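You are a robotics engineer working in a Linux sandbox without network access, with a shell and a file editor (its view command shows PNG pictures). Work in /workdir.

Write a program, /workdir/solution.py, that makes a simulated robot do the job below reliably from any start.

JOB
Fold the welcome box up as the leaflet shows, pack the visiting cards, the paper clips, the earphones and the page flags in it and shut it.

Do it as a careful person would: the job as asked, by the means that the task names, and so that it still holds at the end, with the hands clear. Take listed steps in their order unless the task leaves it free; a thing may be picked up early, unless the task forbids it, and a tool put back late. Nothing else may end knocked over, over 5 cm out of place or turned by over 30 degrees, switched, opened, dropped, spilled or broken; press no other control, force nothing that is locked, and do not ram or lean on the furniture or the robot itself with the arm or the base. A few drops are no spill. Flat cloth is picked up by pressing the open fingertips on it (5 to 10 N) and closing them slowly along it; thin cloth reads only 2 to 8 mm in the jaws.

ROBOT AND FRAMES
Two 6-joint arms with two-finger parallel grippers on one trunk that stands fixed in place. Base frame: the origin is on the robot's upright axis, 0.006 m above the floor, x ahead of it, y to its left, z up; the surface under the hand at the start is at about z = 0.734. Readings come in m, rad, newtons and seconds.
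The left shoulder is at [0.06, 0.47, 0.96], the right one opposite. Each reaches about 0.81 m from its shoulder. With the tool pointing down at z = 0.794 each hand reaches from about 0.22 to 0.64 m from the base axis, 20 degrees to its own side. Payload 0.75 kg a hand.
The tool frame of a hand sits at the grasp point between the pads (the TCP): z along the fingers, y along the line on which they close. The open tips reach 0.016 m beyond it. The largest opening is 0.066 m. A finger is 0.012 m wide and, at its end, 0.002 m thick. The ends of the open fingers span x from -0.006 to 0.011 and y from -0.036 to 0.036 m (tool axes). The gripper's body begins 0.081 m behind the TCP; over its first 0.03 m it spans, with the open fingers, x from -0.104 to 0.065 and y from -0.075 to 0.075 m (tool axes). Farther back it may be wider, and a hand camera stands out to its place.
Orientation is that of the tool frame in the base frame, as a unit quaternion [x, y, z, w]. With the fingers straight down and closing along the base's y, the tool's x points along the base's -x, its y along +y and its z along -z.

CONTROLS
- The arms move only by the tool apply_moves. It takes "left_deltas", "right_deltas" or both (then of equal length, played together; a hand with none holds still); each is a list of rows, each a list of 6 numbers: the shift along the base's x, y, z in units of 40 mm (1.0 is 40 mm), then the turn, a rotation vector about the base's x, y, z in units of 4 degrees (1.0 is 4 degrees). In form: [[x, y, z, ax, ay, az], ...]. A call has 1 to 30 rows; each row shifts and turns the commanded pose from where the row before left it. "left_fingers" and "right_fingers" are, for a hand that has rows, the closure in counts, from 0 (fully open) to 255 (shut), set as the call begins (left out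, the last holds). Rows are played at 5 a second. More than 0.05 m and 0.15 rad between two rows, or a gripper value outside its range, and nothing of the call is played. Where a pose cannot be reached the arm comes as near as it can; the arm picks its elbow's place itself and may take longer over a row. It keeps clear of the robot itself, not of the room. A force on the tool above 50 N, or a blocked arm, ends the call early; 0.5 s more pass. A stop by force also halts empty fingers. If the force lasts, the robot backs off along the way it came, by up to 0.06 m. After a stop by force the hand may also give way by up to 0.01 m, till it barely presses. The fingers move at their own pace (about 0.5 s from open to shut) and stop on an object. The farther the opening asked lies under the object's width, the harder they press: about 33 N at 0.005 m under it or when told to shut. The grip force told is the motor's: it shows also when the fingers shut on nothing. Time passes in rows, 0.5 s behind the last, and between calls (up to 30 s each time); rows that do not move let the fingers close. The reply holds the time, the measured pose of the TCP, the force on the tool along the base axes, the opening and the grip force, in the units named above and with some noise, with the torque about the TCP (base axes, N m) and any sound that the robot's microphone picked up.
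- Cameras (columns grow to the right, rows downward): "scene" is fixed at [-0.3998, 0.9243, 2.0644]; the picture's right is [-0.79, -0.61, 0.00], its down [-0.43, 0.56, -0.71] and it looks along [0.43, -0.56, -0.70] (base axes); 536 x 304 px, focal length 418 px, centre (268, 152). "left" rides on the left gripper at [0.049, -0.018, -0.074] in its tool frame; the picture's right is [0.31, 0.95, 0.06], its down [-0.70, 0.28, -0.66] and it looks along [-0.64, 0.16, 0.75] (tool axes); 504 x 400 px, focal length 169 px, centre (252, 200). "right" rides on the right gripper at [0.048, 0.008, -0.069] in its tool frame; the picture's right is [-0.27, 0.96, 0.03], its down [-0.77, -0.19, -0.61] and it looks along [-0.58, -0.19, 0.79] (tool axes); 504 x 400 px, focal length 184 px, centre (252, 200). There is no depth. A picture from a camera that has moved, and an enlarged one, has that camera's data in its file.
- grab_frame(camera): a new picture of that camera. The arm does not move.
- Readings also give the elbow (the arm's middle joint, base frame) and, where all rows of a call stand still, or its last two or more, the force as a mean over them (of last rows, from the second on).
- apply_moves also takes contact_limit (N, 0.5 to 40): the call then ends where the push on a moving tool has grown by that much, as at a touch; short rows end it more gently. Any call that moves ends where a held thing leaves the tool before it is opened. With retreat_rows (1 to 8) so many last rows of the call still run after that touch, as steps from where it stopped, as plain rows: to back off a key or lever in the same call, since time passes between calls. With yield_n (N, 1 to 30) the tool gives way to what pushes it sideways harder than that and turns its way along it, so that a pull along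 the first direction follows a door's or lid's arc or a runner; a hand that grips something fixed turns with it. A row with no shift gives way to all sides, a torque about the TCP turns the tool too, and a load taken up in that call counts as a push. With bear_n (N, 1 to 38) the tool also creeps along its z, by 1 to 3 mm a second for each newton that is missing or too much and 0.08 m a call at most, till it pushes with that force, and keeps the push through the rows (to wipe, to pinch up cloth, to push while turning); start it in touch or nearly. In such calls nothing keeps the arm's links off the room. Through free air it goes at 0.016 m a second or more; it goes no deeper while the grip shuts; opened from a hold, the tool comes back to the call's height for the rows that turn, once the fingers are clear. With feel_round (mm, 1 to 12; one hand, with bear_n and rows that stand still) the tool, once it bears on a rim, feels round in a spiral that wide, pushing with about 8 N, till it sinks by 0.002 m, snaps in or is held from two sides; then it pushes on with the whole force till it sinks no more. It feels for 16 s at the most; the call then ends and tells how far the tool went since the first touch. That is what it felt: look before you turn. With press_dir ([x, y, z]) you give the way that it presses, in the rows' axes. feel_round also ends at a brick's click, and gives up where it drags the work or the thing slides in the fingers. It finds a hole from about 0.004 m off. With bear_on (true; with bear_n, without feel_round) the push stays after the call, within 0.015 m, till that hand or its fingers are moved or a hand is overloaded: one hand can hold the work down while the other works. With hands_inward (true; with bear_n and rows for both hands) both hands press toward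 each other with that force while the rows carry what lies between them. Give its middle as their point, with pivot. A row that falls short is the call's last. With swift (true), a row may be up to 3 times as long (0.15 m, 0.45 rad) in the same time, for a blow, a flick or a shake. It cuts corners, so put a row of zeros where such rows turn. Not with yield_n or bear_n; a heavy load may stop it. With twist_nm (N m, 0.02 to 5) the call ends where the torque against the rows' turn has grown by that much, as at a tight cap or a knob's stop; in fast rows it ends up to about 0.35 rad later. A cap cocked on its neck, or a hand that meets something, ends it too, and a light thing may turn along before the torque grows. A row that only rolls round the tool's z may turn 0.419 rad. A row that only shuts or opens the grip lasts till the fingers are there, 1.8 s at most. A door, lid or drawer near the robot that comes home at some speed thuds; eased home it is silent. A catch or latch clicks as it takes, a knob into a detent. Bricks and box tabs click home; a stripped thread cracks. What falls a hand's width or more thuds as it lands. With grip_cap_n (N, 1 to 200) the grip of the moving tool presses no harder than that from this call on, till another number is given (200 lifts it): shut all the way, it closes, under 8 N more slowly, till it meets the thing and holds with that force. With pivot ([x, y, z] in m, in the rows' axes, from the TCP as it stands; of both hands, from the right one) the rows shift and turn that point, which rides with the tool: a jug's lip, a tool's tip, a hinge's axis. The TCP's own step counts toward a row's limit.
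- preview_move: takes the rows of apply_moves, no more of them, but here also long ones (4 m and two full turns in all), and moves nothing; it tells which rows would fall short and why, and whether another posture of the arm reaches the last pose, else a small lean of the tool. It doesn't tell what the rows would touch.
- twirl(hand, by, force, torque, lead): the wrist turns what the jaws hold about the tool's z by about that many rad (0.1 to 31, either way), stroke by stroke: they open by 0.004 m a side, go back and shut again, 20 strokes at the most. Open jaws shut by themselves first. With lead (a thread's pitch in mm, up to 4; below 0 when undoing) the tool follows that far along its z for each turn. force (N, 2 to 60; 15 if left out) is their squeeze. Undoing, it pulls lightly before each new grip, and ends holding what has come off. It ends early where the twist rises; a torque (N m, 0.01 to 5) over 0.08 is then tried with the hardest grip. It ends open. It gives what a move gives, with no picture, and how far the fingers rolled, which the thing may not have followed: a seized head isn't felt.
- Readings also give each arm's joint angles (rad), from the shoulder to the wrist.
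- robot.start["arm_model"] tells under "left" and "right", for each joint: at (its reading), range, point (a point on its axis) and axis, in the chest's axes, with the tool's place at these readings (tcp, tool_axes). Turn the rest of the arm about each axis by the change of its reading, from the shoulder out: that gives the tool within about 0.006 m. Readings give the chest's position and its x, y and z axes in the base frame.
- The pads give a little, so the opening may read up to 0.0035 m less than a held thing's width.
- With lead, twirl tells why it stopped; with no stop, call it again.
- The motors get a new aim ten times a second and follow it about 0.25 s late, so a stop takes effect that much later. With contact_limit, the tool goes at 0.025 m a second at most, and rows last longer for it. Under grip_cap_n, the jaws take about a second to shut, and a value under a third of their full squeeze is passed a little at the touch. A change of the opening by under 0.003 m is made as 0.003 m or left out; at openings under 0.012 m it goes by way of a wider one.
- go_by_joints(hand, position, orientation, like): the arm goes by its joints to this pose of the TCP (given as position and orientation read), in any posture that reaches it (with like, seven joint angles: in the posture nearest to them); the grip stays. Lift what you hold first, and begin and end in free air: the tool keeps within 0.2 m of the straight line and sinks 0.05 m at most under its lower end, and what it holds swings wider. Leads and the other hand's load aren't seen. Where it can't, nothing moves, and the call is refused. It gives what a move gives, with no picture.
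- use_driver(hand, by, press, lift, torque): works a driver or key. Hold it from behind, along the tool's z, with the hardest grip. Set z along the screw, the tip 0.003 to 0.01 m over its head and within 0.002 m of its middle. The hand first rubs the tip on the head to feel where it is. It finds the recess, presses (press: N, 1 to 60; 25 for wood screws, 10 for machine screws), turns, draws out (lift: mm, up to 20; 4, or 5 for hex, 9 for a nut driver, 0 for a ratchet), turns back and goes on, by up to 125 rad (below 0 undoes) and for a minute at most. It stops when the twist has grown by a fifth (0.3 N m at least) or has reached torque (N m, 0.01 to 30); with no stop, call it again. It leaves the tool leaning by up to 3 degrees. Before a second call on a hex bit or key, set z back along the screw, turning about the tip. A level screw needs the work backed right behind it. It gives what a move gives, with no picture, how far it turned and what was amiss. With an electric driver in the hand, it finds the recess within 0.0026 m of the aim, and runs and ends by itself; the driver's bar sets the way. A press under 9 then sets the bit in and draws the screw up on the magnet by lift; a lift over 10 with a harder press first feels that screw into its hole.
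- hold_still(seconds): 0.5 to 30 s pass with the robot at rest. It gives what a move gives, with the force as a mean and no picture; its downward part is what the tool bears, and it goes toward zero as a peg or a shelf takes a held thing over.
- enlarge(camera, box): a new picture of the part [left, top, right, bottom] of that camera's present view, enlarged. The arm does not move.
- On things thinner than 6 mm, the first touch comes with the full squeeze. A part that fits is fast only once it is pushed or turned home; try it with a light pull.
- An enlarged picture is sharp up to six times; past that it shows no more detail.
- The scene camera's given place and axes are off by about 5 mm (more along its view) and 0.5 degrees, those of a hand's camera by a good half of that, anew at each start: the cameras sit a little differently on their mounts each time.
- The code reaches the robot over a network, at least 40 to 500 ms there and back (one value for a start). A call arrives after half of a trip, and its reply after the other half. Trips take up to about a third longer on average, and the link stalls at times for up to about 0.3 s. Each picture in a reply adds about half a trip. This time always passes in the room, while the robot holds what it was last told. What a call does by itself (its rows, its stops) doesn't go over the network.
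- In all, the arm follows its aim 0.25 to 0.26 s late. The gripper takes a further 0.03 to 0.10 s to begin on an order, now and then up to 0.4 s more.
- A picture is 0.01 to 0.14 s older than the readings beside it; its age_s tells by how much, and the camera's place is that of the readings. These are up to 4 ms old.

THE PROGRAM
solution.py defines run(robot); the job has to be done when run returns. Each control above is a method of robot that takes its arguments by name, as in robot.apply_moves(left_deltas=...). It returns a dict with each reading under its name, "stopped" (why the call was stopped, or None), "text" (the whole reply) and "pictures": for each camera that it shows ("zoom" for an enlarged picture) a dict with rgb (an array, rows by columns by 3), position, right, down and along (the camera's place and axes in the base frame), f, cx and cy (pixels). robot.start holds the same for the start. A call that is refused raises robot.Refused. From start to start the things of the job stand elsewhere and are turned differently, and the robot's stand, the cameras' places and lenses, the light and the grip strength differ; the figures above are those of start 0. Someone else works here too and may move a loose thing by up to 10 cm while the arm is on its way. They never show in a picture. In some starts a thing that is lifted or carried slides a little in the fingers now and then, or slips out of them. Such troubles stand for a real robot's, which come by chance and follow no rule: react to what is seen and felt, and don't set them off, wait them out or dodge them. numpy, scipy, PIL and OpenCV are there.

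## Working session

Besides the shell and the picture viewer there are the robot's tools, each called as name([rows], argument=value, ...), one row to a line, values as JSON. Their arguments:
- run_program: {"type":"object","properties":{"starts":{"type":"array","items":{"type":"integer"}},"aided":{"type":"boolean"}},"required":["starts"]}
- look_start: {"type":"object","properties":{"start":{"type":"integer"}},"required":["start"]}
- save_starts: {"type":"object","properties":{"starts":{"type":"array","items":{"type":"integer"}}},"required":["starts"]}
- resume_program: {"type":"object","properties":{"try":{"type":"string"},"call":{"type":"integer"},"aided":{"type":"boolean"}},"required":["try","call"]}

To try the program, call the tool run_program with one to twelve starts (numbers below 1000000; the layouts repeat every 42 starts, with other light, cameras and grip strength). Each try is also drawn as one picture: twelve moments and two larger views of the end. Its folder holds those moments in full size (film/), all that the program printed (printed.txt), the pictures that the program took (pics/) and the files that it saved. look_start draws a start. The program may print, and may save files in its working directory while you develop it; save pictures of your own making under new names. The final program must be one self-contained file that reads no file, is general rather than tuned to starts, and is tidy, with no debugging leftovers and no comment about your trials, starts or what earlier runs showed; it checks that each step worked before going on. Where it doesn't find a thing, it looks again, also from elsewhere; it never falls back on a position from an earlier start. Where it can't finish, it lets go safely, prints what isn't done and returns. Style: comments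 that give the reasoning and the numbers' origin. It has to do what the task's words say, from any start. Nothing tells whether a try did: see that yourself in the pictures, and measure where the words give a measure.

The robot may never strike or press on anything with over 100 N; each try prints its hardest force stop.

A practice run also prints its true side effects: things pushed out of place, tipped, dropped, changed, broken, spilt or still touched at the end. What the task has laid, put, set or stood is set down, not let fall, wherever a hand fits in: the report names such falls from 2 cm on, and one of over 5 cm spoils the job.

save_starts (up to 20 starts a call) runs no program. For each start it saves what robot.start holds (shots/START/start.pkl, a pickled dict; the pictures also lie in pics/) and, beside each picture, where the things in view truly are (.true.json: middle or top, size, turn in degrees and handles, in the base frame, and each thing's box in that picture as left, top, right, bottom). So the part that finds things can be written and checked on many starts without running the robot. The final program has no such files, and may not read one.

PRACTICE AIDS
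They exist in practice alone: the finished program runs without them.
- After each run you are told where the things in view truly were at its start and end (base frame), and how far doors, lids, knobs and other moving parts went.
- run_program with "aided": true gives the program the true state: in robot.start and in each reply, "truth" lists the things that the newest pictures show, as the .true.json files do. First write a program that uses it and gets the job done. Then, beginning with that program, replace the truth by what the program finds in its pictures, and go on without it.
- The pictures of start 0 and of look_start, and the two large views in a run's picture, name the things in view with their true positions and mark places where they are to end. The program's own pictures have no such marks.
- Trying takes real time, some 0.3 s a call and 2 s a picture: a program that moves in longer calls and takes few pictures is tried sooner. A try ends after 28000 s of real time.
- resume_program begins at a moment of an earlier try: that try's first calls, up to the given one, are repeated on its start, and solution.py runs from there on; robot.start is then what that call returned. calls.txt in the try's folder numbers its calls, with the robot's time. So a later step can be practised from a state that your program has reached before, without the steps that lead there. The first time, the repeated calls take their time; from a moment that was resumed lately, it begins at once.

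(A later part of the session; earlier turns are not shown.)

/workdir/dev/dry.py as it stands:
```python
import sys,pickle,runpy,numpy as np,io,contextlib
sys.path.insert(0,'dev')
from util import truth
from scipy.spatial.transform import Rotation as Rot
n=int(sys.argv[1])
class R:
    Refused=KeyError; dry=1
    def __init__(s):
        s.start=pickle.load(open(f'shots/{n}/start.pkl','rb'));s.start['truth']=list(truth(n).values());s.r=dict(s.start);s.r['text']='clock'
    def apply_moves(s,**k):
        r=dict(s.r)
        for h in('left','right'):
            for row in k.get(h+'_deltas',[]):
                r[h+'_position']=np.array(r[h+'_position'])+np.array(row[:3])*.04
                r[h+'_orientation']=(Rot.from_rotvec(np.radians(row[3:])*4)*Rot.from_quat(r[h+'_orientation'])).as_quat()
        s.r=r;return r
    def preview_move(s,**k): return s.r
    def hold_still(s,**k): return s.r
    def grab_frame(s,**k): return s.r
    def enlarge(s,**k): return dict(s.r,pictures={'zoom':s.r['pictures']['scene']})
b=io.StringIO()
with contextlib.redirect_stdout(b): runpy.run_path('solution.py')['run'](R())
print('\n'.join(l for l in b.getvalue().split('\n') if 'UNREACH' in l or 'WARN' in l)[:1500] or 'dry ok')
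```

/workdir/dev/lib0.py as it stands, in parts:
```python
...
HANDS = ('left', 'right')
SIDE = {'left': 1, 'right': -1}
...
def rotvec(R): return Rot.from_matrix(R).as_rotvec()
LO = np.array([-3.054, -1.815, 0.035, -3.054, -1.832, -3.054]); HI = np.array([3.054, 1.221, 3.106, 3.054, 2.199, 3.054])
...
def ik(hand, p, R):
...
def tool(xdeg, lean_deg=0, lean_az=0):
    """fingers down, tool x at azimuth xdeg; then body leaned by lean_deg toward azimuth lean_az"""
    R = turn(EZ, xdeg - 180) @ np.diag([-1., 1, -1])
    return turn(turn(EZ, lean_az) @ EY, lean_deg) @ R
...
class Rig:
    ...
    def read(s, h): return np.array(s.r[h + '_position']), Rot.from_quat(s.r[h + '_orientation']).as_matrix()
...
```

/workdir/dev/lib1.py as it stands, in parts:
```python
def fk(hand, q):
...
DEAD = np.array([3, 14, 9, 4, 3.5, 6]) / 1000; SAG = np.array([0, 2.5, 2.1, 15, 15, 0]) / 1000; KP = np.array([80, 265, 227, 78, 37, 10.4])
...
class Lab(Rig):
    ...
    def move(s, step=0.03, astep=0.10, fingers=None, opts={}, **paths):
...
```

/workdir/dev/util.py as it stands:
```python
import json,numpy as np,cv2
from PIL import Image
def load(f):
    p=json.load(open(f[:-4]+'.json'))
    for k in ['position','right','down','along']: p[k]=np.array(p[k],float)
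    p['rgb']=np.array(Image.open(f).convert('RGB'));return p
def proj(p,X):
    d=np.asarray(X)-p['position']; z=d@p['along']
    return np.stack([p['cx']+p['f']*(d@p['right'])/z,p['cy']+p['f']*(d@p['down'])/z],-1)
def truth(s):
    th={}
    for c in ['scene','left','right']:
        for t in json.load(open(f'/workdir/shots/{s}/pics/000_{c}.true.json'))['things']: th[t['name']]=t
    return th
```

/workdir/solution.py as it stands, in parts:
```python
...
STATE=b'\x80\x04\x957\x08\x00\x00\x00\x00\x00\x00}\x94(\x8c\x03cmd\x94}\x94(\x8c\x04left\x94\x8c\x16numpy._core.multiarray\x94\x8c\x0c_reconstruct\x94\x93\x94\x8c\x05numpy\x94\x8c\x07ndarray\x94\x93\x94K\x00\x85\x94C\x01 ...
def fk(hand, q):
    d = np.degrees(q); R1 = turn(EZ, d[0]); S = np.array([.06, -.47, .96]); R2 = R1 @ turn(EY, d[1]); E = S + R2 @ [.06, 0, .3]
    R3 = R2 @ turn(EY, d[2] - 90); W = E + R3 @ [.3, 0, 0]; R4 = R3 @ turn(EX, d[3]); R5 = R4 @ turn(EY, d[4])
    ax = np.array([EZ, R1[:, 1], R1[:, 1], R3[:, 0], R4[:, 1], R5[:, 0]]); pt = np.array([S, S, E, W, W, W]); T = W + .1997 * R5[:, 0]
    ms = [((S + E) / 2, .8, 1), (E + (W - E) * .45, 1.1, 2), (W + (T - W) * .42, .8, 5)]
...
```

resume_program(try="029_start16", call=174, aided=true)

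```text
start 16: the program ran to its end; ended at 514 s after 89 calls; force stops 0; side effects: welcome lid is still touched; picture: runs/030_start16/film.png
truly, at the start (base frame, m): welcome box middle [0.366, -0.017, 0.749], turned -2.0 degrees; visiting cards middle [0.567, 0.383, 0.758], turned -18.0 degrees; welcome box inside top [0.366, -0.015, 0.751], turned -2.0 degrees; paper clips middle [0.58, -0.365, 0.757], turned 79.0 degrees; earphones middle [0.421, -0.372, 0.759], turned 132.0 degrees; page flags middle [0.61, 0.256, 0.756], turned 101.0 degrees; welcome box back wall middle [0.371, 0.089, 0.749], turned to -0.0 degrees (shut 90.0, open 0.0); welcome box left back ear middle [0.26, 0.093, 0.749], turned to 0.0 degrees (shut 90.0, open 0.0); welcome box lid middle [0.375, 0.19, 0.749], turned to 0.0 degrees (shut 90.0, open 0.0); welcome box left lid wing middle [0.274, 0.197, 0.749], turned to 0.0 degrees (shut 90.0, open 0.0); welcome box left side middle [0.255, -0.013, 0.749], turned to 0.0 degrees (shut 90.0, open 0.0); welcome box right back ear middle [0.482, 0.084, 0.749], turned to 0.0 degrees (shut 90.0, open 0.0); welcome box right lid wing middle [0.476, 0.189, 0.749], turned to 0.0 degrees (shut 90.0, open 0.0); welcome box lid flap middle [0.379, 0.286, 0.749], turned to 0.0 degrees (shut 90.0, open 0.0); welcome box inner wall middle [0.36, -0.179, 0.749], turned to 0.0 degrees (shut 90.0, open 0.0); welcome box wall top middle [0.361, -0.151, 0.749], turned to -0.0 degrees (shut 90.0, open 0.0)
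truly, at the end (base frame, m): welcome box middle [0.399, -0.108, 0.749], turned -3.0 degrees; visiting cards middle [0.567, 0.383, 0.758], turned -18.0 degrees; welcome box inside top [0.399, -0.106, 0.751], turned -3.0 degrees; paper clips middle [0.58, -0.365, 0.757], turned 79.0 degrees; earphones middle [0.421, -0.372, 0.759], turned 132.0 degrees; page flags middle [0.61, 0.256, 0.756], turned 101.0 degrees; welcome box lid middle [0.411, 0.099, 0.749], turned to 0.0 degrees (shut 90.0, open 0.0); welcome box back wall middle [0.405, -0.002, 0.749], turned to -0.0 degrees (shut 90.0, open 0.0); welcome box left back ear middle [0.344, -0.017, 0.773], turned to 71.5 degrees (shut 90.0, open 0.0); welcome box right back ear middle [0.464, -0.024, 0.773], turned to 70.7 degrees (shut 90.0, open 0.0); welcome box left lid wing middle [0.311, 0.108, 0.749], turned to 0.9 degrees (shut 90.0, open 0.0); welcome box right lid wing middle [0.512, 0.096, 0.749], turned to 0.1 degrees (shut 90.0, open 0.0); welcome box lid flap middle [0.417, 0.195, 0.75], turned to 1.1 degrees (shut 90.0, open 0.0); welcome box left side middle [0.313, -0.103, 0.774], turned to 91.5 degrees (shut 90.0, open 0.0); welcome box right side middle [0.484, -0.113, 0.774], turned to 91.5 degrees (shut 90.0, open 0.0); welcome box inner wall middle [0.394, -0.182, 0.775], turned to 93.6 degrees (shut 90.0, open 0.0)
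truly, parts that move: welcome box back wall turns from 90 (shut) to 0 (open) degrees: -0 at the start, -0.7 to -0 on the way, -0 at the end; welcome box left back ear turns from 90 (shut) to 0 (open) degrees: 0 at the start, 0 to 100.8 on the way, 71.5 at the end; welcome box lid turns from 90 (shut) to 0 (open) degrees: 0 at the start, 0 to 0.1 on the way, 0 at the end; welcome box left lid wing turns from 90 (shut) to 0 (open) degrees: 0 at the start, 0 to 1.1 on the way, 0.9 at the end; welcome box left side turns from 90 (shut) to 0 (open) degrees: 0 at the start, 0 to 91.6 on the way, 91.5 at the end; welcome box right back ear turns from 90 (shut) to 0 (open) degrees: 0 at the start, 0 to 96.4 on the way, 70.7 at the end; welcome box right lid wing turns from 90 (shut) to 0 (open) degrees: 0 at the start, 0 to 0.1 on the way, 0.1 at the end; welcome box lid flap turns from 90 (shut) to 0 (open) degrees: 0 at the start, 0 to 1.1 on the way, 1.1 at the end
180 hold -2,166,-0.5 F6,7,17 LS92 RS92 LB72 RB71 IW94 box[ 0 -1  1] y-4 t0
187  a-1 r46 132,247,4.5 F1,-1,2  box[0 0 1] y-4 t0
188  a0 r41 103,235,4.7 F7,-4,-2 
189  a32 r41 76,232,32.3 F9,-6,-4 
195  a3 r49 117,243,19.3 F-9,4,3 
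198  a45 r31 82,237,39.9 F9,-6,-4 
199  a150 r32 32,244,27.6 F1,-1,2 
200  a158 r32 29,244,22.6 F2,-1,2 
205 over 29,244,16.6 F0,-1,-2 
 wait 15 
207  a80 r49 74,245,63.7 F-8,5,0 
208 wing 80,244,105.7 F-1,0,-3 
215  a-1 r46 -135,257,-1.6 F0,0,8 
UNREACH 215 left [-95. 249.  21.] [0.83 0.46 2.07 0.14 0.29 2.17]
216  a0 r41 -134,257,-1.6 F-19,12,18  box[-1 -1  1] y-3 t0
UNREACH 216 left [-106.  249.   21.] [0.86 0.42 2.11 0.12 0.27 2.22]
UNREACH 217 left [-96. 249.  21.] [0.84 0.46 2.06 0.14 0.29 2.18]
219  a32 r41 -79,249,32.6 F-2,1,-4 LW1 box[-2 -1  1] y-3 t0
225  a3 r49 -117,248,8.2 F2,-0,2 
228  a45 r31 -78,244,36.0 F-2,1,-4 
229  a150 r32 -36,246,23.0 F-5,4,1 
230  a158 r32 -34,246,19.2 F-4,3,2  box[0 0 1] y-3 t0
232 over -33,248,15.2 F-4,2,2 
 wait 15 
234  a80 r49 -73,244,59.0 F6,-5,-3 
235 wing -80,245,101.0 F-0,1,-4 
242  a-1 r47 3,332,0.8 F-3,1,6 
243  a0 r42 -3,324,1.2 F-3,9,-1 
245  a32 r42 -9,298,33.6 F-2,1,-4 FL1 box[0 1 1] y-3 t0
251  a3 r50 3,331,11.5 F1,-0,3 
254  a45 r32 0,295,36.8 F0,1,-4 
255  a150 r33 0,249,23.9 F-4,3,2 
256  a160 r33 0,248,17.9 F-4,3,3  box[0 0 1] y-3 t0
258 over -4,246,13.0 F-4,3,1 
 wait 15 
260  a80 r50 2,288,61.5 F6,-3,-3 
261 flap 3,294,102.4 F-2,0,-4
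```

```bash
cd /workdir
cat > dev/e_fr.py <<'P'
def run(robot):
    g = Rig(robot); rng = np.random.default_rng(int(robot.start['left_position'][0] * 1e4)); log = []
    g.cmd = {h: (fk(h, g.q(h) - SAG * fk(h, g.q(h))[2])[0], tool(180)) for h in HANDS}
    def rec(tag, qc): log.append((tag, {h: (qc[h], ik(h, *g.read(h)), g.q(h), g.r[h + '_wrist_force'], g.r[h + '_torque']) for h in HANDS}))
    rec('start', {h: ik(h, *g.cmd[h]) for h in HANDS})
    for i in range(24):
        qc = {}
        for h in HANDS:
            while True:
                p = np.array([rng.uniform(.3, .46), SIDE[h] * rng.uniform(.14, .3), rng.uniform(.85, .9)])
                q = ik(h, p, tool(180 + rng.uniform(-90, 90), rng.uniform(0, 50), SIDE[h] * rng.uniform(60, 130)))
                if q is not None and q[4] > .35 and q[2] > .6 and (q > LO + .1).all() and (q < HI - .1).all(): break
            qc[h] = q
        g.move(**{h: [fk(h, qc[h])[:2]] for h in HANDS}); rec('far', qc)
        sg = {h: rng.choice([-1, 1], 6) for h in HANDS}
        for tag, k in (('a', 2.6 * DEAD + .003), ('b', .002), ('c', -2.6 * DEAD - .003), ('d', -.002)):
            qc = {h: qc[h] + sg[h] * k for h in HANDS}; g.move(**{h: [fk(h, qc[h])[:2]] for h in HANDS}); rec(tag, qc)
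        if i < 3: g.r = robot.hold_still(seconds=5); rec('w', qc)
    pickle.dump(log, open('fr.pkl', 'wb'))
P
python3 - <<'P'
open('/workdir/solution.py','w').write(open('/workdir/dev/lib0.py').read()+'STATE=None\n'+open('/workdir/dev/lib1.py').read()+open('/workdir/dev/e_fr.py').read())
P
python3 dev/dry.py 16
```

```text
dry ok
```

run_program(starts=[16,12,3])

```text
start 16: the program ran to its end; ended at 183 s after 123 calls; force stops 0; side effects: none; picture: runs/031_start16/film.png
truly, at the start (base frame, m): welcome box middle [0.366, -0.017, 0.749], turned -2.0 degrees; visiting cards middle [0.567, 0.383, 0.758], turned -18.0 degrees; welcome box inside top [0.366, -0.015, 0.751], turned -2.0 degrees; paper clips middle [0.58, -0.365, 0.757], turned 79.0 degrees; earphones middle [0.421, -0.372, 0.759], turned 132.0 degrees; page flags middle [0.61, 0.256, 0.756], turned 101.0 degrees; welcome box back wall middle [0.371, 0.089, 0.749], turned to -0.0 degrees (shut 90.0, open 0.0); welcome box left back ear middle [0.26, 0.093, 0.749], turned to 0.0 degrees (shut 90.0, open 0.0); welcome box lid middle [0.375, 0.19, 0.749], turned to 0.0 degrees (shut 90.0, open 0.0); welcome box left lid wing middle [0.274, 0.197, 0.749], turned to 0.0 degrees (shut 90.0, open 0.0); welcome box left side middle [0.255, -0.013, 0.749], turned to 0.0 degrees (shut 90.0, open 0.0); welcome box right back ear middle [0.482, 0.084, 0.749], turned to 0.0 degrees (shut 90.0, open 0.0); welcome box right lid wing middle [0.476, 0.189, 0.749], turned to 0.0 degrees (shut 90.0, open 0.0); welcome box lid flap middle [0.379, 0.286, 0.749], turned to 0.0 degrees (shut 90.0, open 0.0); welcome box inner wall middle [0.36, -0.179, 0.749], turned to 0.0 degrees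 (shut 90.0, open 0.0); welcome box wall top middle [0.361, -0.151, 0.749], turned to -0.0 degrees (shut 90.0, open 0.0)
truly, at the end (base frame, m): welcome box middle [0.366, -0.017, 0.749], turned -2.0 degrees; visiting cards middle [0.567, 0.383, 0.758], turned -18.0 degrees; welcome box inside top [0.366, -0.015, 0.751], turned -2.0 degrees; paper clips middle [0.58, -0.365, 0.757], turned 79.0 degrees; earphones middle [0.421, -0.372, 0.759], turned 132.0 degrees; page flags middle [0.61, 0.256, 0.756], turned 101.0 degrees; welcome box lid middle [0.375, 0.19, 0.749], turned to 0.0 degrees (shut 90.0, open 0.0); welcome box inner wall middle [0.36, -0.179, 0.749], turned to 0.0 degrees (shut 90.0, open 0.0); welcome box lid flap middle [0.379, 0.286, 0.749], turned to 0.0 degrees (shut 90.0, open 0.0); welcome box right lid wing middle [0.476, 0.189, 0.749], turned to 0.0 degrees (shut 90.0, open 0.0); welcome box wall top middle [0.361, -0.151, 0.749], turned to -0.0 degrees (shut 90.0, open 0.0); welcome box left lid wing middle [0.274, 0.197, 0.749], turned to 0.0 degrees (shut 90.0, open 0.0); welcome box back wall middle [0.371, 0.089, 0.749], turned to -0.0 degrees (shut 90.0, open 0.0); welcome box front wall middle [0.362, -0.123, 0.749], turned to -0.0 degrees (shut 90.0, open 0.0); welcome box left front ear middle [0.251, -0.12, 0.749], turned to -0.0 degrees (shut 90.0, open 0.0); welcome box right back ear middle [0.482, 0.084, 0.749], turned to 0.0 degrees (shut 90.0, open 0.0)
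truly, parts that move: welcome box back wall turns from 90 (shut) to 0 (open) degrees: -0 at the start, -0 to -0 on the way, -0 at the end; welcome box left back ear turns from 90 (shut) to 0 (open) degrees: 0 at the start, 0 to 0 on the way, 0 at the end; welcome box lid turns from 90 (shut) to 0 (open) degrees: 0 at the start, 0 to 0 on the way, 0 at the end; welcome box left lid wing turns from 90 (shut) to 0 (open) degrees: 0 at the start, 0 to 0 on the way, 0 at the end; welcome box left side turns from 90 (shut) to 0 (open) degrees: 0 at the start, 0 to 0 on the way, 0 at the end; welcome box right back ear turns from 90 (shut) to 0 (open) degrees: 0 at the start, 0 to 0 on the way, 0 at the end; welcome box right lid wing turns from 90 (shut) to 0 (open) degrees: 0 at the start, 0 to 0 on the way, 0 at the end; welcome box lid flap turns from 90 (shut) to 0 (open) degrees: 0 at the start, 0 to 0 on the way, 0 at the end

start 12: the program ran to its end; ended at 185 s after 123 calls; force stops 0; side effects: none; picture: runs/031_start12/film.png
truly, at the start (base frame, m): welcome box middle [0.403, -0.011, 0.743], turned -13.0 degrees; visiting cards middle [0.352, 0.337, 0.752], turned -179.0 degrees; welcome box inside top [0.404, -0.01, 0.745], turned -13.0 degrees; paper clips middle [0.49, -0.396, 0.751], turned -78.0 degrees; earphones middle [0.589, 0.261, 0.753], turned -56.0 degrees; page flags middle [0.369, -0.316, 0.751], turned -76.0 degrees; welcome box left lid wing middle [0.353, 0.216, 0.743], turned to 0.0 degrees (shut 90.0, open 0.0); welcome box lid middle [0.451, 0.19, 0.743], turned to 0.0 degrees (shut 90.0, open 0.0); welcome box left back ear middle [0.319, 0.117, 0.743], turned to 0.0 degrees (shut 90.0, open 0.0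); welcome box back wall middle [0.428, 0.092, 0.743], turned to -0.0 degrees (shut 90.0, open 0.0); welcome box lid flap middle [0.473, 0.284, 0.743], turned to 0.0 degrees (shut 90.0, open 0.0); welcome box wall top middle [0.373, -0.142, 0.743], turned to -0.0 degrees (shut 90.0, open 0.0); welcome box inner wall middle [0.366, -0.169, 0.743], turned to 0.0 degrees (shut 90.0, open 0.0); welcome box front wall middle [0.379, -0.115, 0.743], turned to -0.0 degrees (shut 90.0, open 0.0); welcome box left front ear middle [0.271, -0.091, 0.743], turned to -0.0 degrees (shut 90.0, open 0.0); welcome box right lid wing middle [0.55, 0.17, 0.743], turned to 0.0 degrees (shut 90.0, open 0.0)
truly, at the end (base frame, m): welcome box middle [0.403, -0.011, 0.743], turned -13.0 degrees; visiting cards middle [0.352, 0.337, 0.752], turned -179.0 degrees; welcome box inside top [0.404, -0.01, 0.745], turned -13.0 degrees; paper clips middle [0.49, -0.396, 0.751], turned -78.0 degrees; earphones middle [0.589, 0.261, 0.753], turned -56.0 degrees; page flags middle [0.369, -0.316, 0.751], turned -76.0 degrees; welcome box left lid wing middle [0.353, 0.216, 0.743], turned to 0.0 degrees (shut 90.0, open 0.0); welcome box lid middle [0.451, 0.19, 0.743], turned to 0.0 degrees (shut 90.0, open 0.0); welcome box lid flap middle [0.473, 0.284, 0.743], turned to 0.0 degrees (shut 90.0, open 0.0); welcome box inner wall middle [0.366, -0.169, 0.743], turned to 0.0 degrees (shut 90.0, open 0.0); welcome box wall top middle [0.373, -0.142, 0.743], turned to -0.0 degrees (shut 90.0, open 0.0); welcome box right front ear middle [0.487, -0.141, 0.743], turned to -0.0 degrees (shut 90.0, open 0.0); welcome box front wall middle [0.379, -0.115, 0.743], turned to -0.0 degrees (shut 90.0,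 open 0.0); welcome box back wall middle [0.428, 0.092, 0.743], turned to -0.0 degrees (shut 90.0, open 0.0); welcome box left back ear middle [0.319, 0.117, 0.743], turned to 0.0 degrees (shut 90.0, open 0.0); welcome box right lid wing middle [0.55, 0.17, 0.743], turned to 0.0 degrees (shut 90.0, open 0.0)
truly, parts that move: welcome box left lid wing turns from 90 (shut) to 0 (open) degrees: 0 at the start, 0 to 0 on the way, 0 at the end; welcome box lid turns from 90 (shut) to 0 (open) degrees: 0 at the start, 0 to 0 on the way, 0 at the end; welcome box left back ear turns from 90 (shut) to 0 (open) degrees: 0 at the start, 0 to 0 on the way, 0 at the end; welcome box back wall turns from 90 (shut) to 0 (open) degrees: -0 at the start, -0 to -0 on the way, -0 at the end; welcome box lid flap turns from 90 (shut) to 0 (open) degrees: 0 at the start, 0 to 0 on the way, 0 at the end; welcome box wall top turns from 90 (shut) to 0 (open) degrees: -0 at the start, -0 to -0 on the way, -0 at the end; welcome box inner wall turns from 90 (shut) to 0 (open) degrees: 0 at the start, 0 to 0 on the way, 0 at the end; welcome box front wall turns from 90 (shut) to 0 (open) degrees: -0 at the start, -0 to -0 on the way, -0 at the end

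start 3: the program ran to its end; ended at 178 s after 123 calls; force stops 0; side effects: none; picture: runs/031_start3/film.png
truly, at the start (base frame, m): welcome box middle [0.453, -0.006, 0.747], turned -17.0 degrees; visiting cards middle [0.322, 0.34, 0.755], turned 41.0 degrees; welcome box inside top [0.453, -0.004, 0.748], turned -17.0 degrees; paper clips middle [0.472, -0.326, 0.755], turned 147.0 degrees; earphones middle [0.338, 0.235, 0.756], turned 179.0 degrees; page flags middle [0.531, -0.269, 0.754], turned 163.0 degrees; welcome box left back ear middle [0.377, 0.128, 0.747], turned to 0.0 degrees (shut 90.0, open 0.0); welcome box left side middle [0.346, 0.027, 0.747], turned to 0.0 degrees (shut 90.0, open 0.0); welcome box left front ear middle [0.315, -0.076, 0.747], turned to -0.0 degrees (shut 90.0, open 0.0); welcome box left lid wing middle [0.418, 0.225, 0.747], turned to 0.0 degrees (shut 90.0, open 0.0); welcome box inner wall middle [0.406, -0.16, 0.747], turned to 0.0 degrees (shut 90.0, open 0.0); welcome box wall top middle [0.414, -0.134, 0.747], turned to -0.0 degrees (shut 90.0, open 0.0); welcome box front wall middle [0.422, -0.107, 0.747], turned to -0.0 degrees (shut 90.0, open 0.0); welcome box back wall middle [0.484, 0.096, 0.747], turned to -0.0 degrees (shut 90.0, open 0.0); welcome box lid middle [0.513, 0.193, 0.747], turned to 0.0 degrees (shut 90.0, open 0.0); welcome box right front ear middle [0.528, -0.141, 0.747], turned to -0.0 degrees (shut 90.0, open 0.0)
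truly, at the end (base frame, m): welcome box middle [0.453, -0.006, 0.747], turned -17.0 degrees; visiting cards middle [0.322, 0.34, 0.755], turned 41.0 degrees; welcome box inside top [0.453, -0.004, 0.748], turned -17.0 degrees; paper clips middle [0.472, -0.326, 0.755], turned 147.0 degrees; earphones middle [0.338, 0.235, 0.756], turned 179.0 degrees; page flags middle [0.531, -0.269, 0.754], turned 163.0 degrees; welcome box inner wall middle [0.406, -0.16, 0.747], turned to 0.0 degrees (shut 90.0, open 0.0); welcome box wall top middle [0.414, -0.134, 0.747], turned to -0.0 degrees (shut 90.0, open 0.0); welcome box left lid wing middle [0.418, 0.225, 0.747], turned to 0.0 degrees (shut 90.0, open 0.0); welcome box front wall middle [0.422, -0.107, 0.747], turned to -0.0 degrees (shut 90.0, open 0.0); welcome box left back ear middle [0.377, 0.128, 0.747], turned to 0.0 degrees (shut 90.0, open 0.0); welcome box right front ear middle [0.528, -0.141, 0.747], turned to -0.0 degrees (shut 90.0, open 0.0); welcome box left front ear middle [0.315, -0.076, 0.747], turned to -0.0 degrees (shut 90.0, open 0.0); welcome box lid middle [0.513, 0.193, 0.747], turned to 0.0 degrees (shut 90.0, open 0.0); welcome box lid flap middle [0.541, 0.285, 0.747], turned to 0.0 degrees (shut 90.0, open 0.0); welcome box back wall middle [0.484, 0.096, 0.747], turned to -0.0 degrees (shut 90.0, open 0.0)
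truly, parts that move: welcome box left back ear turns from 90 (shut) to 0 (open) degrees: 0 at the start, 0 to 0 on the way, 0 at the end; welcome box left side turns from 90 (shut) to 0 (open) degrees: 0 at the start, 0 to 0 on the way, 0 at the end; welcome box left front ear turns from 90 (shut) to 0 (open) degrees: -0 at the start, -0 to -0 on the way, -0 at the end; welcome box left lid wing turns from 90 (shut) to 0 (open) degrees: 0 at the start, 0 to 0 on the way, 0 at the end; welcome box inner wall turns from 90 (shut) to 0 (open) degrees: 0 at the start, 0 to 0 on the way, 0 at the end; welcome box wall top turns from 90 (shut) to 0 (open) degrees: -0 at the start, -0 to -0 on the way, -0 at the end; welcome box front wall turns from 90 (shut) to 0 (open) degrees: -0 at the start, -0 to -0 on the way, -0 at the end; welcome box back wall turns from 90 (shut) to 0 (open) degrees: -0 at the start, -0 to -0 on the way, -0 at the end
```

```bash
cd /workdir && cat > dev/fr.py <<'P'
exec(open('dev/lib0.py').read()); STATE=None; exec(open('dev/lib1.py').read())
np.set_printoptions(precision=2)
for n in (16,12,3):
    L=pickle.load(open(f'runs/031_start{n}/fr.pkl','rb'))
    for h in HANDS:
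        print(n,h)
        D={}
        for i in range(1,len(L)):
            t=L[i][0]; qc,q=L[i][1][h][:2]; qc0,q0=L[i-1][1][h][:2]
            D.setdefault(t,[]).append((qc,q,np.sign(qc-qc0),q-q0))
        A={t:np.array(v) for t,v in D.items()}
        if n==16: print(' wait',(A['w'][:,3]*1e3).round(2).tolist())
        for t in 'bd':
            m=A[t][:,3]*A[t][:,2]*1e3
            if t=='b': print(' step',t,m.mean(0),m.std(0))
        ua=(A['b'][:,0]-A['b'][:,1])*1e3; ud=(A['d'][:,0]-A['d'][:,1])*1e3
        d=(ua-ud)/2*A['b'][:,2]; sg=(ua+ud)/2; tau=np.array([fk(h,q)[2] for q in A['b'][:,1]])
        print(' dead',d.mean(0),d.std(0))
        o=[]
        for j in range(6):
            X=np.c_[np.ones(len(d)),-tau[:,j]]; c=np.linalg.lstsq(X,sg[:,j],rcond=None)[0]; X2=np.c_[np.ones(len(d)),abs(sg[:,j])]; c2=np.linalg.lstsq(X2,d[:,j],rcond=None)[0]
            o.append('%.1f+%.2ft(%.2f)|%.1f+%.2fs(%.2f)'%(*c,(sg[:,j]-X@c).std(),*c2,(d[:,j]-X2@c2).std()))
        print('  ',' '.join(o))
P
python3 dev/fr.py
```

```text
16 left
 wait [[0.0, 0.0, 0.0, 0.0, 0.0, 0.0], [-1.19, -1.17, 1.54, -0.68, -2.31, 1.1], [-1.21, -0.17, -1.6, 0.78, -0.07, -1.58]]
 step b [2.26 2.88 3.21 2.53 1.98 2.45] [2.02 1.58 2.12 3.77 2.4  4.04]
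 dead [ 4.24 10.6   7.71  2.    1.88  4.57] [1.17 1.8  1.22 2.06 1.83 2.68]
   1.7+0.00t(2.19)|4.3+-0.02s(1.16) -8.1+1.66t(2.96)|5.7+0.27s(1.52) 11.7+7.02t(3.86)|8.2+-0.05s(1.19) -3.4+10.21t(9.25)|2.0+0.00s(2.06) 2.8+-7.52t(4.17)|1.0+0.21s(1.73) 5.1+0.00t(7.79)|4.3+0.05s(2.67)
16 right
 wait [[0.0, 0.0, 0.0, 0.0, 0.0, 0.0], [0.0, 0.0, 0.0, 0.0, 0.0, 0.0], [-0.09, -0.71, 0.22, -1.71, 0.56, 0.01]]
 step b [2.15 3.2  3.1  2.81 2.07 3.42] [1.8  1.82 2.63 3.87 2.9  4.07]
 dead [ 4.91 10.58  6.57  3.05  1.38  2.34] [1.06 2.15 2.14 3.17 2.67 3.94]
   10.6+0.00t(5.99)|6.0+-0.11s(0.84) 0.1+2.36t(2.88)|6.7+0.28s(1.83) 7.2+4.97t(4.13)|7.4+-0.11s(2.09) -0.5+27.87t(4.09)|4.0+-0.20s(3.06) -5.0+0.22t(4.79)|0.7+0.11s(2.64) 14.1+0.00t(7.73)|3.0+-0.04s(3.93)
12 left
 step b [1.64 2.94 4.02 0.55 1.77 2.61] [1.61 1.94 2.61 3.27 3.39 2.93]
 dead [ 5.46 10.49  6.38  2.26  2.3   4.85] [0.98 1.89 2.54 3.02 2.43 3.2 ]
   -1.7+0.00t(4.71)|5.4+0.00s(0.98) -8.6+2.19t(3.31)|6.9+0.16s(1.75) 21.0+6.98t(7.57)|6.3+0.01s(2.54) -0.4+21.94t(6.71)|3.4+-0.21s(2.84) 1.7+11.87t(5.27)|2.2+0.02s(2.43) 2.3+0.00t(10.36)|5.4+-0.06s(3.18)
12 right
 step b [1.67 3.4  3.03 1.62 3.59 2.68] [1.52 2.11 2.3  2.79 3.54 4.46]
 dead [5.4  9.95 7.09 2.32 1.26 5.2 ] [1.11 2.08 1.6  3.42 2.07 3.61]
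   1.3+0.00t(2.99)|5.9+-0.19s(1.06) -0.7+2.43t(2.56)|6.7+0.22s(1.92) -8.1+1.28t(3.56)|6.3+0.07s(1.58) -0.7+0.56t(3.14)|2.3+0.01s(3.42) 2.8+10.05t(3.79)|1.3+-0.01s(2.07) 7.7+-0.00t(4.38)|7.2+-0.26s(3.43)
3 left
 step b [1.69 3.52 2.55 1.89 2.26 2.96] [1.75 1.7  2.2  3.8  2.44 4.56]
 dead [ 5.63 10.4   5.7   2.27  1.52  3.97] [1.12 2.41 1.7  3.   2.   3.72]
   1.5+0.00t(2.44)|5.8+-0.06s(1.12) 2.3+2.37t(2.88)|6.7+0.30s(2.06) -12.9+-0.67t(3.15)|7.3+-0.15s(1.63) 0.1+25.82t(5.84)|2.7+-0.08s(2.97) -2.5+8.62t(3.90)|1.5+-0.01s(2.00) 5.1+0.00t(5.75)|2.4+0.24s(3.58)
3 right
 step b [1.35 2.61 3.56 2.31 2.85 3.58] [1.93 1.69 2.52 4.28 2.98 5.03]
 dead [5.93 9.47 6.98 1.94 1.53 4.49] [0.75 1.77 1.35 2.28 1.47 3.1 ]
   4.0+0.00t(2.19)|6.1+-0.05s(0.74) -6.0+2.44t(2.95)|3.8+0.28s(1.39) -1.0+1.87t(4.07)|6.7+0.05s(1.34) -3.6+23.09t(6.91)|2.0+-0.00s(2.28) 3.7+-4.60t(3.66)|1.6+-0.01s(1.47) 12.8+-0.00t(7.89)|5.6+-0.09s(3.02)
```

```bash
cd /workdir && cat > /tmp/a.py <<'P'
exec(open('dev/lib0.py').read()); STATE=None; exec(open('dev/lib1.py').read())
np.set_printoptions(precision=1)
L=pickle.load(open(f'runs/031_start16/fr.pkl','rb'))
h='left'
for i in range(7,30):
    t=L[i][0]; qc,q,qr,F,T=L[i][1][h]; qc0,q0,qr0=L[i-1][1][h][:3]
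    print(t.ljust(3),'' if t=='far' else np.round((qr-qr0)*1e3).astype(int),'ik-raw',(q-qr)*1e3,'u',np.round((qc-qr)*1e3).astype(int),F)
Q=np.array([l[1][h][2] for l in L])
for j in range(6):
    ks=np.arange(1.2,3.5,.0005); p=[abs(np.exp(2j*np.pi*Q[:,j]*1e3/k).mean()) for k in ks]; print(j,ks[np.argmax(p)],max(p))
S=pickle.load(open('shots/16/start.pkl','rb'));print(S['left_position'],S['left_orientation'],S['pictures']['left']['position'].tolist(),S['pictures']['left']['right'].tolist())
P
python3 /tmp/a.py
```

```text
far  ik-raw [-0.1 -1.2  3.3  1.6 -2.3  0.2] u [  3 -14 -21  -8   5  22] [-2.8, 3.5, -0.9]
a   [ 12  33   5 -21  -9  30] ik-raw [-1.1 -3.5  3.2  1.  -2.5 -1.1] u [ 2 -8  0  0  2 11] [2.0, -0.2, 1.9]
b   [ 0  3  2 -2 -3  1] ik-raw [-0.7 -1.3  2.1  1.  -0.6 -1.6] u [ 4 -9  0  0  3 12] [0.7, -0.1, 2.2]
c   [  0 -14 -14   7  12  -3] ik-raw [-0.1 -1.7  1.2 -0.3 -0.5  0.3] u [ -7 -34 -12   6   3  -4] [0.8, -1.0, -3.9]
d   [ 0 -3 -4  2  2 -2] ik-raw [-0.3 -0.6  1.4  0.1  0.5 -0.1] u [ -9 -33 -10   6   3  -4] [-2.0, 0.3, -3.7]
w   [-1  0  0  0  1  0] ik-raw [-0.5 -1.8  2.9 -0.6 -2.8  1. ] u [ -8 -33 -10   6   2  -4] [-0.2, -1.0, -3.8]
far  ik-raw [-0.1 -1.5  1.7 -1.6 -0.3  1.3] u [ -6 -12 -13   2   2   7] [-5.4, 4.7, -0.3]
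a   [ 1 39  4 12 16 -9] ik-raw [ 0.3 -1.3  2.3 -0.4 -1.   2. ] u [  4 -11  10   3  -2  -3] [0.7, -0.5, 1.5]
b   [ 2  3  7  7  3 -5] ik-raw [-0.  -0.3  1.3 -1.1  0.8  0.9] u [  4 -12   5  -2  -3   0] [-0.9, -0.2, 2.1]
c   [ -2 -15 -11 -17 -12  14] ik-raw [ 1.1 -1.4  1.6 -0.4  0.6 -1. ] u [ -5 -37 -11   2  -3   5] [-0.6, 0.3, -3.2]
d   [-1 -2 -2  0 -2  0] ik-raw [-0.9 -1.6  3.7 -0.2 -1.6  0.3] u [ -6 -37 -11   0  -3   7] [-0.8, 0.4, -4.0]
w   [-2  0 -1  0  0  0] ik-raw [-0.1 -1.8  3.1  0.6 -1.7 -1.2] u [ -4 -37 -10   0  -3   7] [-0.6, 0.4, -3.7]
far  ik-raw [ 0.4 -2.4  3.6 -2.4 -2.1  3.5] u [  7 -26   7  -1  -9  -2] [4.2, -4.9, -2.7]
a   [  0 -40  32   5 -19  10] ik-raw [ 0.8 -2.6  1.4 -2.  -1.4  0.8] u [ -4 -26   2   7  -2   7] [4.1, -4.1, -2.3]
b   [-5 -2  0  8 -2  0] ik-raw [-0.2 -0.7  2.7  1.6 -1.9 -0.3] u [ -1 -26   4   1  -2   9] [3.6, -5.1, -2.7]
c   [  3  21 -11 -13  13 -10] ik-raw [ 0.6 -1.2  2.4 -1.  -1.2  2.3] u [  7  -7 -12   1  -3   0] [-4.7, 4.5, 1.8]
d   [0 0 0 0 0 0] ik-raw [ 0.3 -1.4  2.6 -0.9 -1.2  2. ] u [  9  -5 -14  -1  -1  -2] [-3.9, 4.6, 0.3]
far  ik-raw [-0.2 -0.7  1.4 -2.4 -0.1  4.6] u [ -3  -7 -16  -1   4  16] [-4.9, 3.4, 2.2]
a   [  0 -17   7  12  15  15] ik-raw [-0.4 -0.8  0.8  0.2  2.   3.2] u [  8 -30   3   1   1  20] [5.6, -3.5, -1.6]
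b   [ 3 -4  5  0  0  6] ik-raw [ 0.2 -0.1  1.7 -0.3 -0.7  1. ] u [  7 -28   0   3   3  16] [5.1, -4.4, -1.6]
c   [ -3  18  -8  -3 -10  -9] ik-raw [ 1.2 -1.2  1.4 -4.2 -1.2  5.8] u [ -1  -6 -18  -8   1   6] [-4.5, 2.7, 2.4]
d   [-4  5 -6  0 -2 -4] ik-raw [-0.3 -1.9  2.2  0.4 -1.1 -0.8] u [  1  -9 -14 -10   1   8] [-4.8, 3.7, 0.5]
far  ik-raw [-1.2 -0.8  2.7  4.5 -0.7 -3. ] u [  0 -11 -10   7   4   2] [-4.9, 1.1, 2.4]
0 1.7459999999999398 0.5572381131789681
1 2.3419999999998744 0.5687579763939318
2 2.3414999999998742 0.509871856689205
3 2.3414999999998742 0.554244259150861
4 2.3419999999998744 0.558386493824339
5 2.3414999999998742 0.5074816133152993
[0.3317, 0.1216, 1.0375] [0.002, 1.0, 0.01, -0.008] [0.2808, 0.1038, 1.1074] [-0.2947, 0.9553, 0.0216]
```

```bash
cd /workdir && cat > /tmp/a.py <<'P'
exec(open('dev/lib0.py').read()); STATE=None; exec(open('dev/lib1.py').read())
np.set_printoptions(precision=1)
E=[]
for n in (16,12,3):
  L=pickle.load(open(f'runs/031_start{n}/fr.pkl','rb'))
  for h in HANDS:
    for i in range(1,len(L)):
        t=L[i][0]; qc,q=L[i][1][h][:2]; qc0,q0=L[i-1][1][h][:2]
        if t in 'bdw':
            a,b,c,d=[fk(h,x) for x in (qc,qc0,q,q0)]
            r=((a[0]-b[0])*1e3,(c[0]-d[0])*1e3,rotvec(a[1]@b[1].T)*1e3,rotvec(c[1]@d[1].T)*1e3)
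            if n==16 and h=='left' and i<50: print(t,*r)
            if t!='w': E.append(np.r_[r[1]-r[0],r[3]-r[2]])
print(np.std(E,0),np.abs(E).max(0))
P
python3 /tmp/a.py
```

```text
b [-0.  -1.3  1.6] [ 0.5 -1.   2.3] [-2.8 -2.6 -3.6] [-2.  -2.8 -3.4]
d [-0.1  1.3 -1.5] [ 0.2  2.6 -2. ] [2.8 2.6 3.5] [2.  5.7 6.9]
w [0. 0. 0.] [0. 0. 0.] [0. 0. 0.] [0. 0. 0.]
b [-0.9  0.3 -1.4] [-0.5  0.7 -2.4] [ 3.6  0.9 -0.7] [ 5.   2.9 -0.7]
d [ 0.8 -0.2  1.5] [ 0.6 -1.1  1.9] [-3.6 -1.   0.5] [-4.8 -1.4 -1.6]
w [0. 0. 0.] [0.5 0.5 0. ] [0. 0. 0.] [ 0.1 -1.7  2.7]
b [-1.8 -0.  -1.3] [-3.8  0.9 -3.1] [ 2.5  5.6 -3.1] [ 5.2 14.7 -4.7]
d [1.7 0.1 1.4] [1.6 0.3 0.9] [-2.6 -5.6  3.1] [-4.1 -4.7  4.6]
w [0. 0. 0.] [ 0.7 -0.1  0.5] [0. 0. 0.] [-1.7 -1.   0. ]
b [0.2 0.5 0.3] [ 0.7  0.6 -0.1] [-2.6 -0.1  5.5] [-6.6  4.3 13.3]
d [-0.2 -0.5 -0.3] [-0.   0.1 -0. ] [ 2.6  0.2 -5.5] [ 0.  0. -0.]
b [-1.4 -0.2  0.2] [-1.9 -0.1 -0.2] [-0.2  2.9  1. ] [-0. -0. -0.]
d [ 1.4  0.2 -0.2] [ 2.5 -0.1 -0.2] [ 0.2 -2.9 -1.1] [-3.8 -1.2 -2. ]
b [-1.1  0.8 -1.4] [-1.8  0.6 -2.2] [ 1.2  3.8 -2.3] [ 4.2  6.1 -5.1]
d [ 1.  -0.8  1.5] [ 1.4 -0.7  2. ] [-1.6 -3.7  2.2] [-2.7 -1.7  6.8]
b [-0.5 -1.1 -0.3] [ 0.9 -1.   0.2] [-0.5  2.6 -3. ] [-0.1 -0.  -2.8]
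d [0.5 1.1 0.3] [0.2 1.1 0.2] [ 0.5 -2.6  3. ] [ 2.9 -0.6  9.9]
b [-0.  -0.6  1.2] [ 0.  -1.1  1. ] [ 0.  -3.1 -5.6] [ 0.  -5.1 -3.8]
d [-0.1  0.7 -1.1] [ 0.1  0.5 -1.9] [0.1 2.9 5.7] [ 2.5 10.2 14.9]
b [ 0.1  1.4 -1.5] [ 0.6  2.1 -2.1] [2.8 1.7 3.4] [2.4 5.3 8.2]
d [-0.2 -1.4  1.6] [ 0.  -2.   1.9] [-2.7 -1.8 -3.6] [-2.7 -0.1 -4.5]
[0.7 0.6 0.7 2.5 3.1 3.2] [ 2.9  2.   2.7  9.3 13.3 10.7]
```

```bash
cd /workdir && cat > /tmp/a.py <<'P'
exec(open('dev/lib0.py').read()); STATE=None; exec(open('dev/lib1.py').read())
np.set_printoptions(precision=2)
for n in (16,12,3):
  L=pickle.load(open(f'runs/031_start{n}/fr.pkl','rb'))
  for h in HANDS:
    X=[];Y=[];T=[]
    for i in range(1,len(L)):
        t=L[i][0]; qc,q=L[i][1][h][:2]; qc0,q0=L[i-1][1][h][:2]
        if t=='w': continue
        s=np.sign(qc-qc0)
        if t=='far':
            a,b=fk(h,qc),fk(h,qc0); s=np.sign(qc-ik(h,a[0]+(b[0]-a[0])*.08,Rot.from_rotvec(rotvec(b[1]@a[1].T)*.08).as_matrix()@a[1]))
        a=fk(h,qc);c=fk(h,q); _,_,tau,ax,pt=c
        J=np.vstack([np.cross(ax,c[0]-pt).T,ax.T*.2])
        X.append(np.c_[np.eye(6)[:,:3],(J*tau)[:,1:5],-J*s,(-J*s*abs(tau))[:,1:3]]); Y.append(np.r_[c[0]-a[0],rotvec(c[1]@a[1].T)*.2]*1e3);T.append(t)
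    X=np.array(X);Y=np.array(Y);T=np.array(T);m=T!='far'
    c=np.linalg.lstsq(X[m].reshape(-1,X.shape[2]),Y[m].ravel(),rcond=None)[0]; r=Y-X@c
    print(n,h[0],'off',c[:3],'sag',c[3:7],'dead',c[7:13],c[13:],'\n    res',r[m].std(0),'far',r[~m].std(0)[:3])
    for k in ('ac','bd'):
        mm=np.isin(T,list(k)); print('      ',k,np.linalg.lstsq(X[mm][:,:,7:13].reshape(-1,6),r[mm].ravel(),rcond=None)[0],end='')
    print()
P
python3 /tmp/a.py
```

```text
16 l off [ 0.23  0.29 -1.4 ] sag [ 2.47  2.75  6.95 10.24] dead [4.31 2.43 6.41 1.53 1.98 5.08] [1.37 0.65] 
    res [0.77 0.85 0.62 0.59 0.76 0.8 ] far [1.67 1.21 1.41]
       ac [0.07 0.37 0.42 0.31 0.06 0.5 ]       bd [-0.07 -0.37 -0.42 -0.31 -0.06 -0.5 ]
16 r off [ 1.87 -3.07 -0.23] sag [ 2.14  2.9  29.44  2.45] dead [4.95 3.12 9.24 2.18 0.83 4.07] [ 1.25 -0.64] 
    res [0.85 1.72 0.81 0.57 0.6  0.79] far [1.12 1.87 1.79]
       ac [0.   0.72 0.44 0.17 0.66 0.51]       bd [-0.   -0.72 -0.44 -0.17 -0.66 -0.51]
12 l off [ 2.52 -2.06 -1.46] sag [ 1.83  3.8  17.5  18.74] dead [ 5.13  4.91 12.3   2.11  1.45  5.33] [ 0.9  -1.48] 
    res [1.46 1.51 1.2  0.62 0.56 0.71] far [1.96 1.56 1.73]
       ac [-0.25  0.65  0.61  0.14  0.36  0.49]       bd [ 0.26 -0.65 -0.61 -0.14 -0.36 -0.49]
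12 r off [-1.   -0.79 -0.96] sag [ 2.77  1.83 24.44  9.38] dead [5.34 5.28 6.38 2.35 1.77 5.21] [0.84 0.2 ] 
    res [0.86 1.07 1.01 0.59 0.5  0.64] far [1.05 1.2  1.7 ]
       ac [-0.18  0.49  0.34  0.18  0.55  0.59]       bd [ 0.18 -0.49 -0.34 -0.18 -0.55 -0.59]
3 l off [-0.46  0.3   0.23] sag [ 2.24  3.01 34.35 12.25] dead [5.44 2.92 4.3  2.21 1.8  4.18] [1.32 0.87] 
    res [1.   0.8  1.16 0.55 0.47 0.79] far [1.3  0.87 3.03]
       ac [-0.3   0.23  0.36  0.45  0.28  0.79]       bd [ 0.3  -0.23 -0.36 -0.45 -0.28 -0.79]
3 r off [ 1.36 -1.04 -2.61] sag [ 2.16  2.59 24.33  5.43] dead [5.58 1.92 1.75 2.05 1.91 5.1 ] [1.34 2.  ] 
    res [1.   0.74 1.23 0.64 0.6  0.78] far [1.68 1.24 1.62]
       ac [-0.37  0.32  0.46  0.46  0.2   0.61]       bd [ 0.37 -0.32 -0.46 -0.46 -0.2  -0.61]
```

```bash
cd /workdir && cat > /tmp/a.py <<'P'
exec(open('dev/lib0.py').read()); STATE=None; exec(open('dev/lib1.py').read())
np.set_printoptions(precision=1)
for n,h in ((16,'right'),(12,'left'),(3,'left')):
    L=pickle.load(open(f'runs/031_start{n}/fr.pkl','rb'))
    X=[];Y=[];T=[]
    for i in range(1,len(L)):
        t=L[i][0]; qc,q=L[i][1][h][:2]; qc0,q0=L[i-1][1][h][:2]
        if t not in 'abcd': continue
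        s=np.sign(qc-qc0)
        a=fk(h,qc);c=fk(h,q); _,_,tau,ax,pt=c
        J=np.vstack([np.cross(ax,c[0]-pt).T,ax.T])
        X.append(np.c_[(J*tau)[:,1:5],-J*s,(-J*s*abs(tau))[:,1:3]]); Y.append(np.r_[c[0]-a[0],rotvec(c[1]@a[1].T)]*1e3)
    r=(np.array(Y)-np.array(X)@[2.25,2.7,24,10,5.2,3,4,2.1,1.8,4.9,1.2,1.2]).reshape(-1,4,6)
    print(n,h,'within',r.std(1).mean(0))
    for k in range(6): print('  ',' '.join('%4.1f'%v if k<3 else '%4.0f'%v for v in r.mean(1)[:,k]))
P
python3 /tmp/a.py; head -c 600 runs/031_start16/calls.txt
```

```text
16 right within [0.5 0.3 0.4 1.5 2.5 2.2]
    0.2 -0.1  0.7  1.2  1.1  2.0  1.7  1.8  2.6  1.7  1.9  2.9  2.2  1.8  2.1  1.0  1.2  2.2  2.2  2.1  2.4  2.1  1.7  2.1
   -0.1 -0.7 -0.4 -0.4 -1.0 -1.2 -2.0 -3.3 -3.0 -3.5 -4.6 -3.8 -3.1 -5.0 -4.8 -4.6 -5.2 -3.3 -3.9 -4.6 -5.3 -4.9 -3.9 -4.4
   -0.1 -1.0 -0.9  0.6 -0.5 -0.3  0.0 -0.0 -0.1 -0.0 -0.0  1.6  0.6 -0.5  1.0 -0.8 -0.5 -0.2  0.1  0.2 -0.4 -0.9 -0.7 -0.5
      1   -2   -0    0   -0   -3   -3    0    3   -0   -1    0   -1    2    2   -4   -0    1   -0    2   -6    1    4   -1
      2    2   -1    2   -1   -1   -0   -0    0    2   -1   -1   -0    2    0   -2   -4   -1   -0    1   -0   -1    0    3
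      1    3   -0    6    9    1    5    3    6    4    1    5    4    5    2    7    2    4   10    9   10    6    6    6
12 left within [0.5 0.5 0.6 1.6 2.  2.1]
   -0.3 -0.4 -0.4 -0.5  0.1 -0.6  0.4  0.6  2.1  1.9  1.7  3.7  3.4  3.1  4.0  4.2  2.4  2.5  2.5  2.0  2.1  1.7  2.3  2.0
   -1.0 -0.6  0.3 -0.0  0.2  0.0  0.4 -0.5 -0.6 -0.9 -0.6 -1.5 -0.6 -2.5 -1.8 -2.0 -2.6 -2.5 -2.5 -3.2 -4.6 -4.5 -3.2 -3.8
   -1.3 -1.2 -1.9 -2.4 -3.4 -2.2 -3.3 -2.9 -1.4 -1.9 -1.6 -0.5 -2.1 -0.2 -1.3 -0.8 -1.8  0.3 -0.4 -0.4  0.5 -0.8  0.1  0.1
     -1   -2    1   -0   -3   -1   -0    1    1   -5    1    2    1   -1   -1    1   -1   -0    0    4    0    6    1    8
      1   -0    3    2   -1    0   -1    3   -1    2   -0   -0   -1   -0   -0   -1    0   -2   -1   -3   -1    2   -2    0
     -3   -5   -6   -3   -3   -3    1   -4   -0   -4   -1   -7   -4   -7   -6   -6   -6    1    1   -3    2    2    4   -3
3 left within [0.5 0.4 0.5 1.6 1.9 2.1]
   -0.2  0.3 -0.8  0.9 -0.3  0.0 -1.0 -0.8 -0.7 -2.1 -1.1  0.3 -0.5  0.2 -1.0 -0.6 -1.5 -1.4 -0.1 -1.5 -0.8 -0.3 -2.7 -3.0
    0.2  0.6  0.4 -0.1  0.6  0.9  0.1  0.5  1.4  0.9  0.7  1.1  0.8  1.5  0.0  1.0 -1.1  0.7  0.4  1.1  0.0  2.4  0.2  1.3
   -1.2 -0.5  0.6 -0.8 -2.1 -1.8 -2.0 -0.8 -1.4 -1.2  0.4 -0.2  0.0  0.0  0.1  0.6  1.6  0.7  1.9  0.9  1.1  0.1  0.2 -0.0
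     -1    1   -1    1    2    2   -1    0   -0    2   -3   -3    2    3    1    0   -1    2   -2   -0    1    3    5    1
      0    1    1    2    3    1    2   -2    1    1   -1    0    1    1    4    2    4    1   -2    2    2    2   -1   -2
     -1   -2   -2   -2   -3   -0   -1   -3   -4   -3   -1   -5   -6   -3   -8   -4  -11   -7   -5   -9   -7   -8   -7   -4
1 2.0 s apply_moves
2 2.8 s apply_moves
3 3.6 s apply_moves
4 4.4 s apply_moves
5 5.2 s apply_moves
6 10.7 s hold_still
7 12.7 s apply_moves
8 13.5 s apply_moves
9 14.3 s apply_moves
10 15.2 s apply_moves
11 16.0 s apply_moves
12 21.6 s hold_still
13 24.9 s apply_moves
14 25.6 s apply_moves
15 26.5 s apply_moves
16 27.3 s apply_moves
17 28.1 s apply_moves
18 33.7 s hold_still
19 38.7 s apply_moves
20 39.5 s apply_moves
21 40.3 s apply_moves
22 41.2 s apply_moves
23 42.0 s apply_moves
24 47.0 s apply_moves
25 47.7 s apply_moves
26 48.5 s apply_moves
27 49.3 s apply_moves
28 50.1 s apply_moves
2
```

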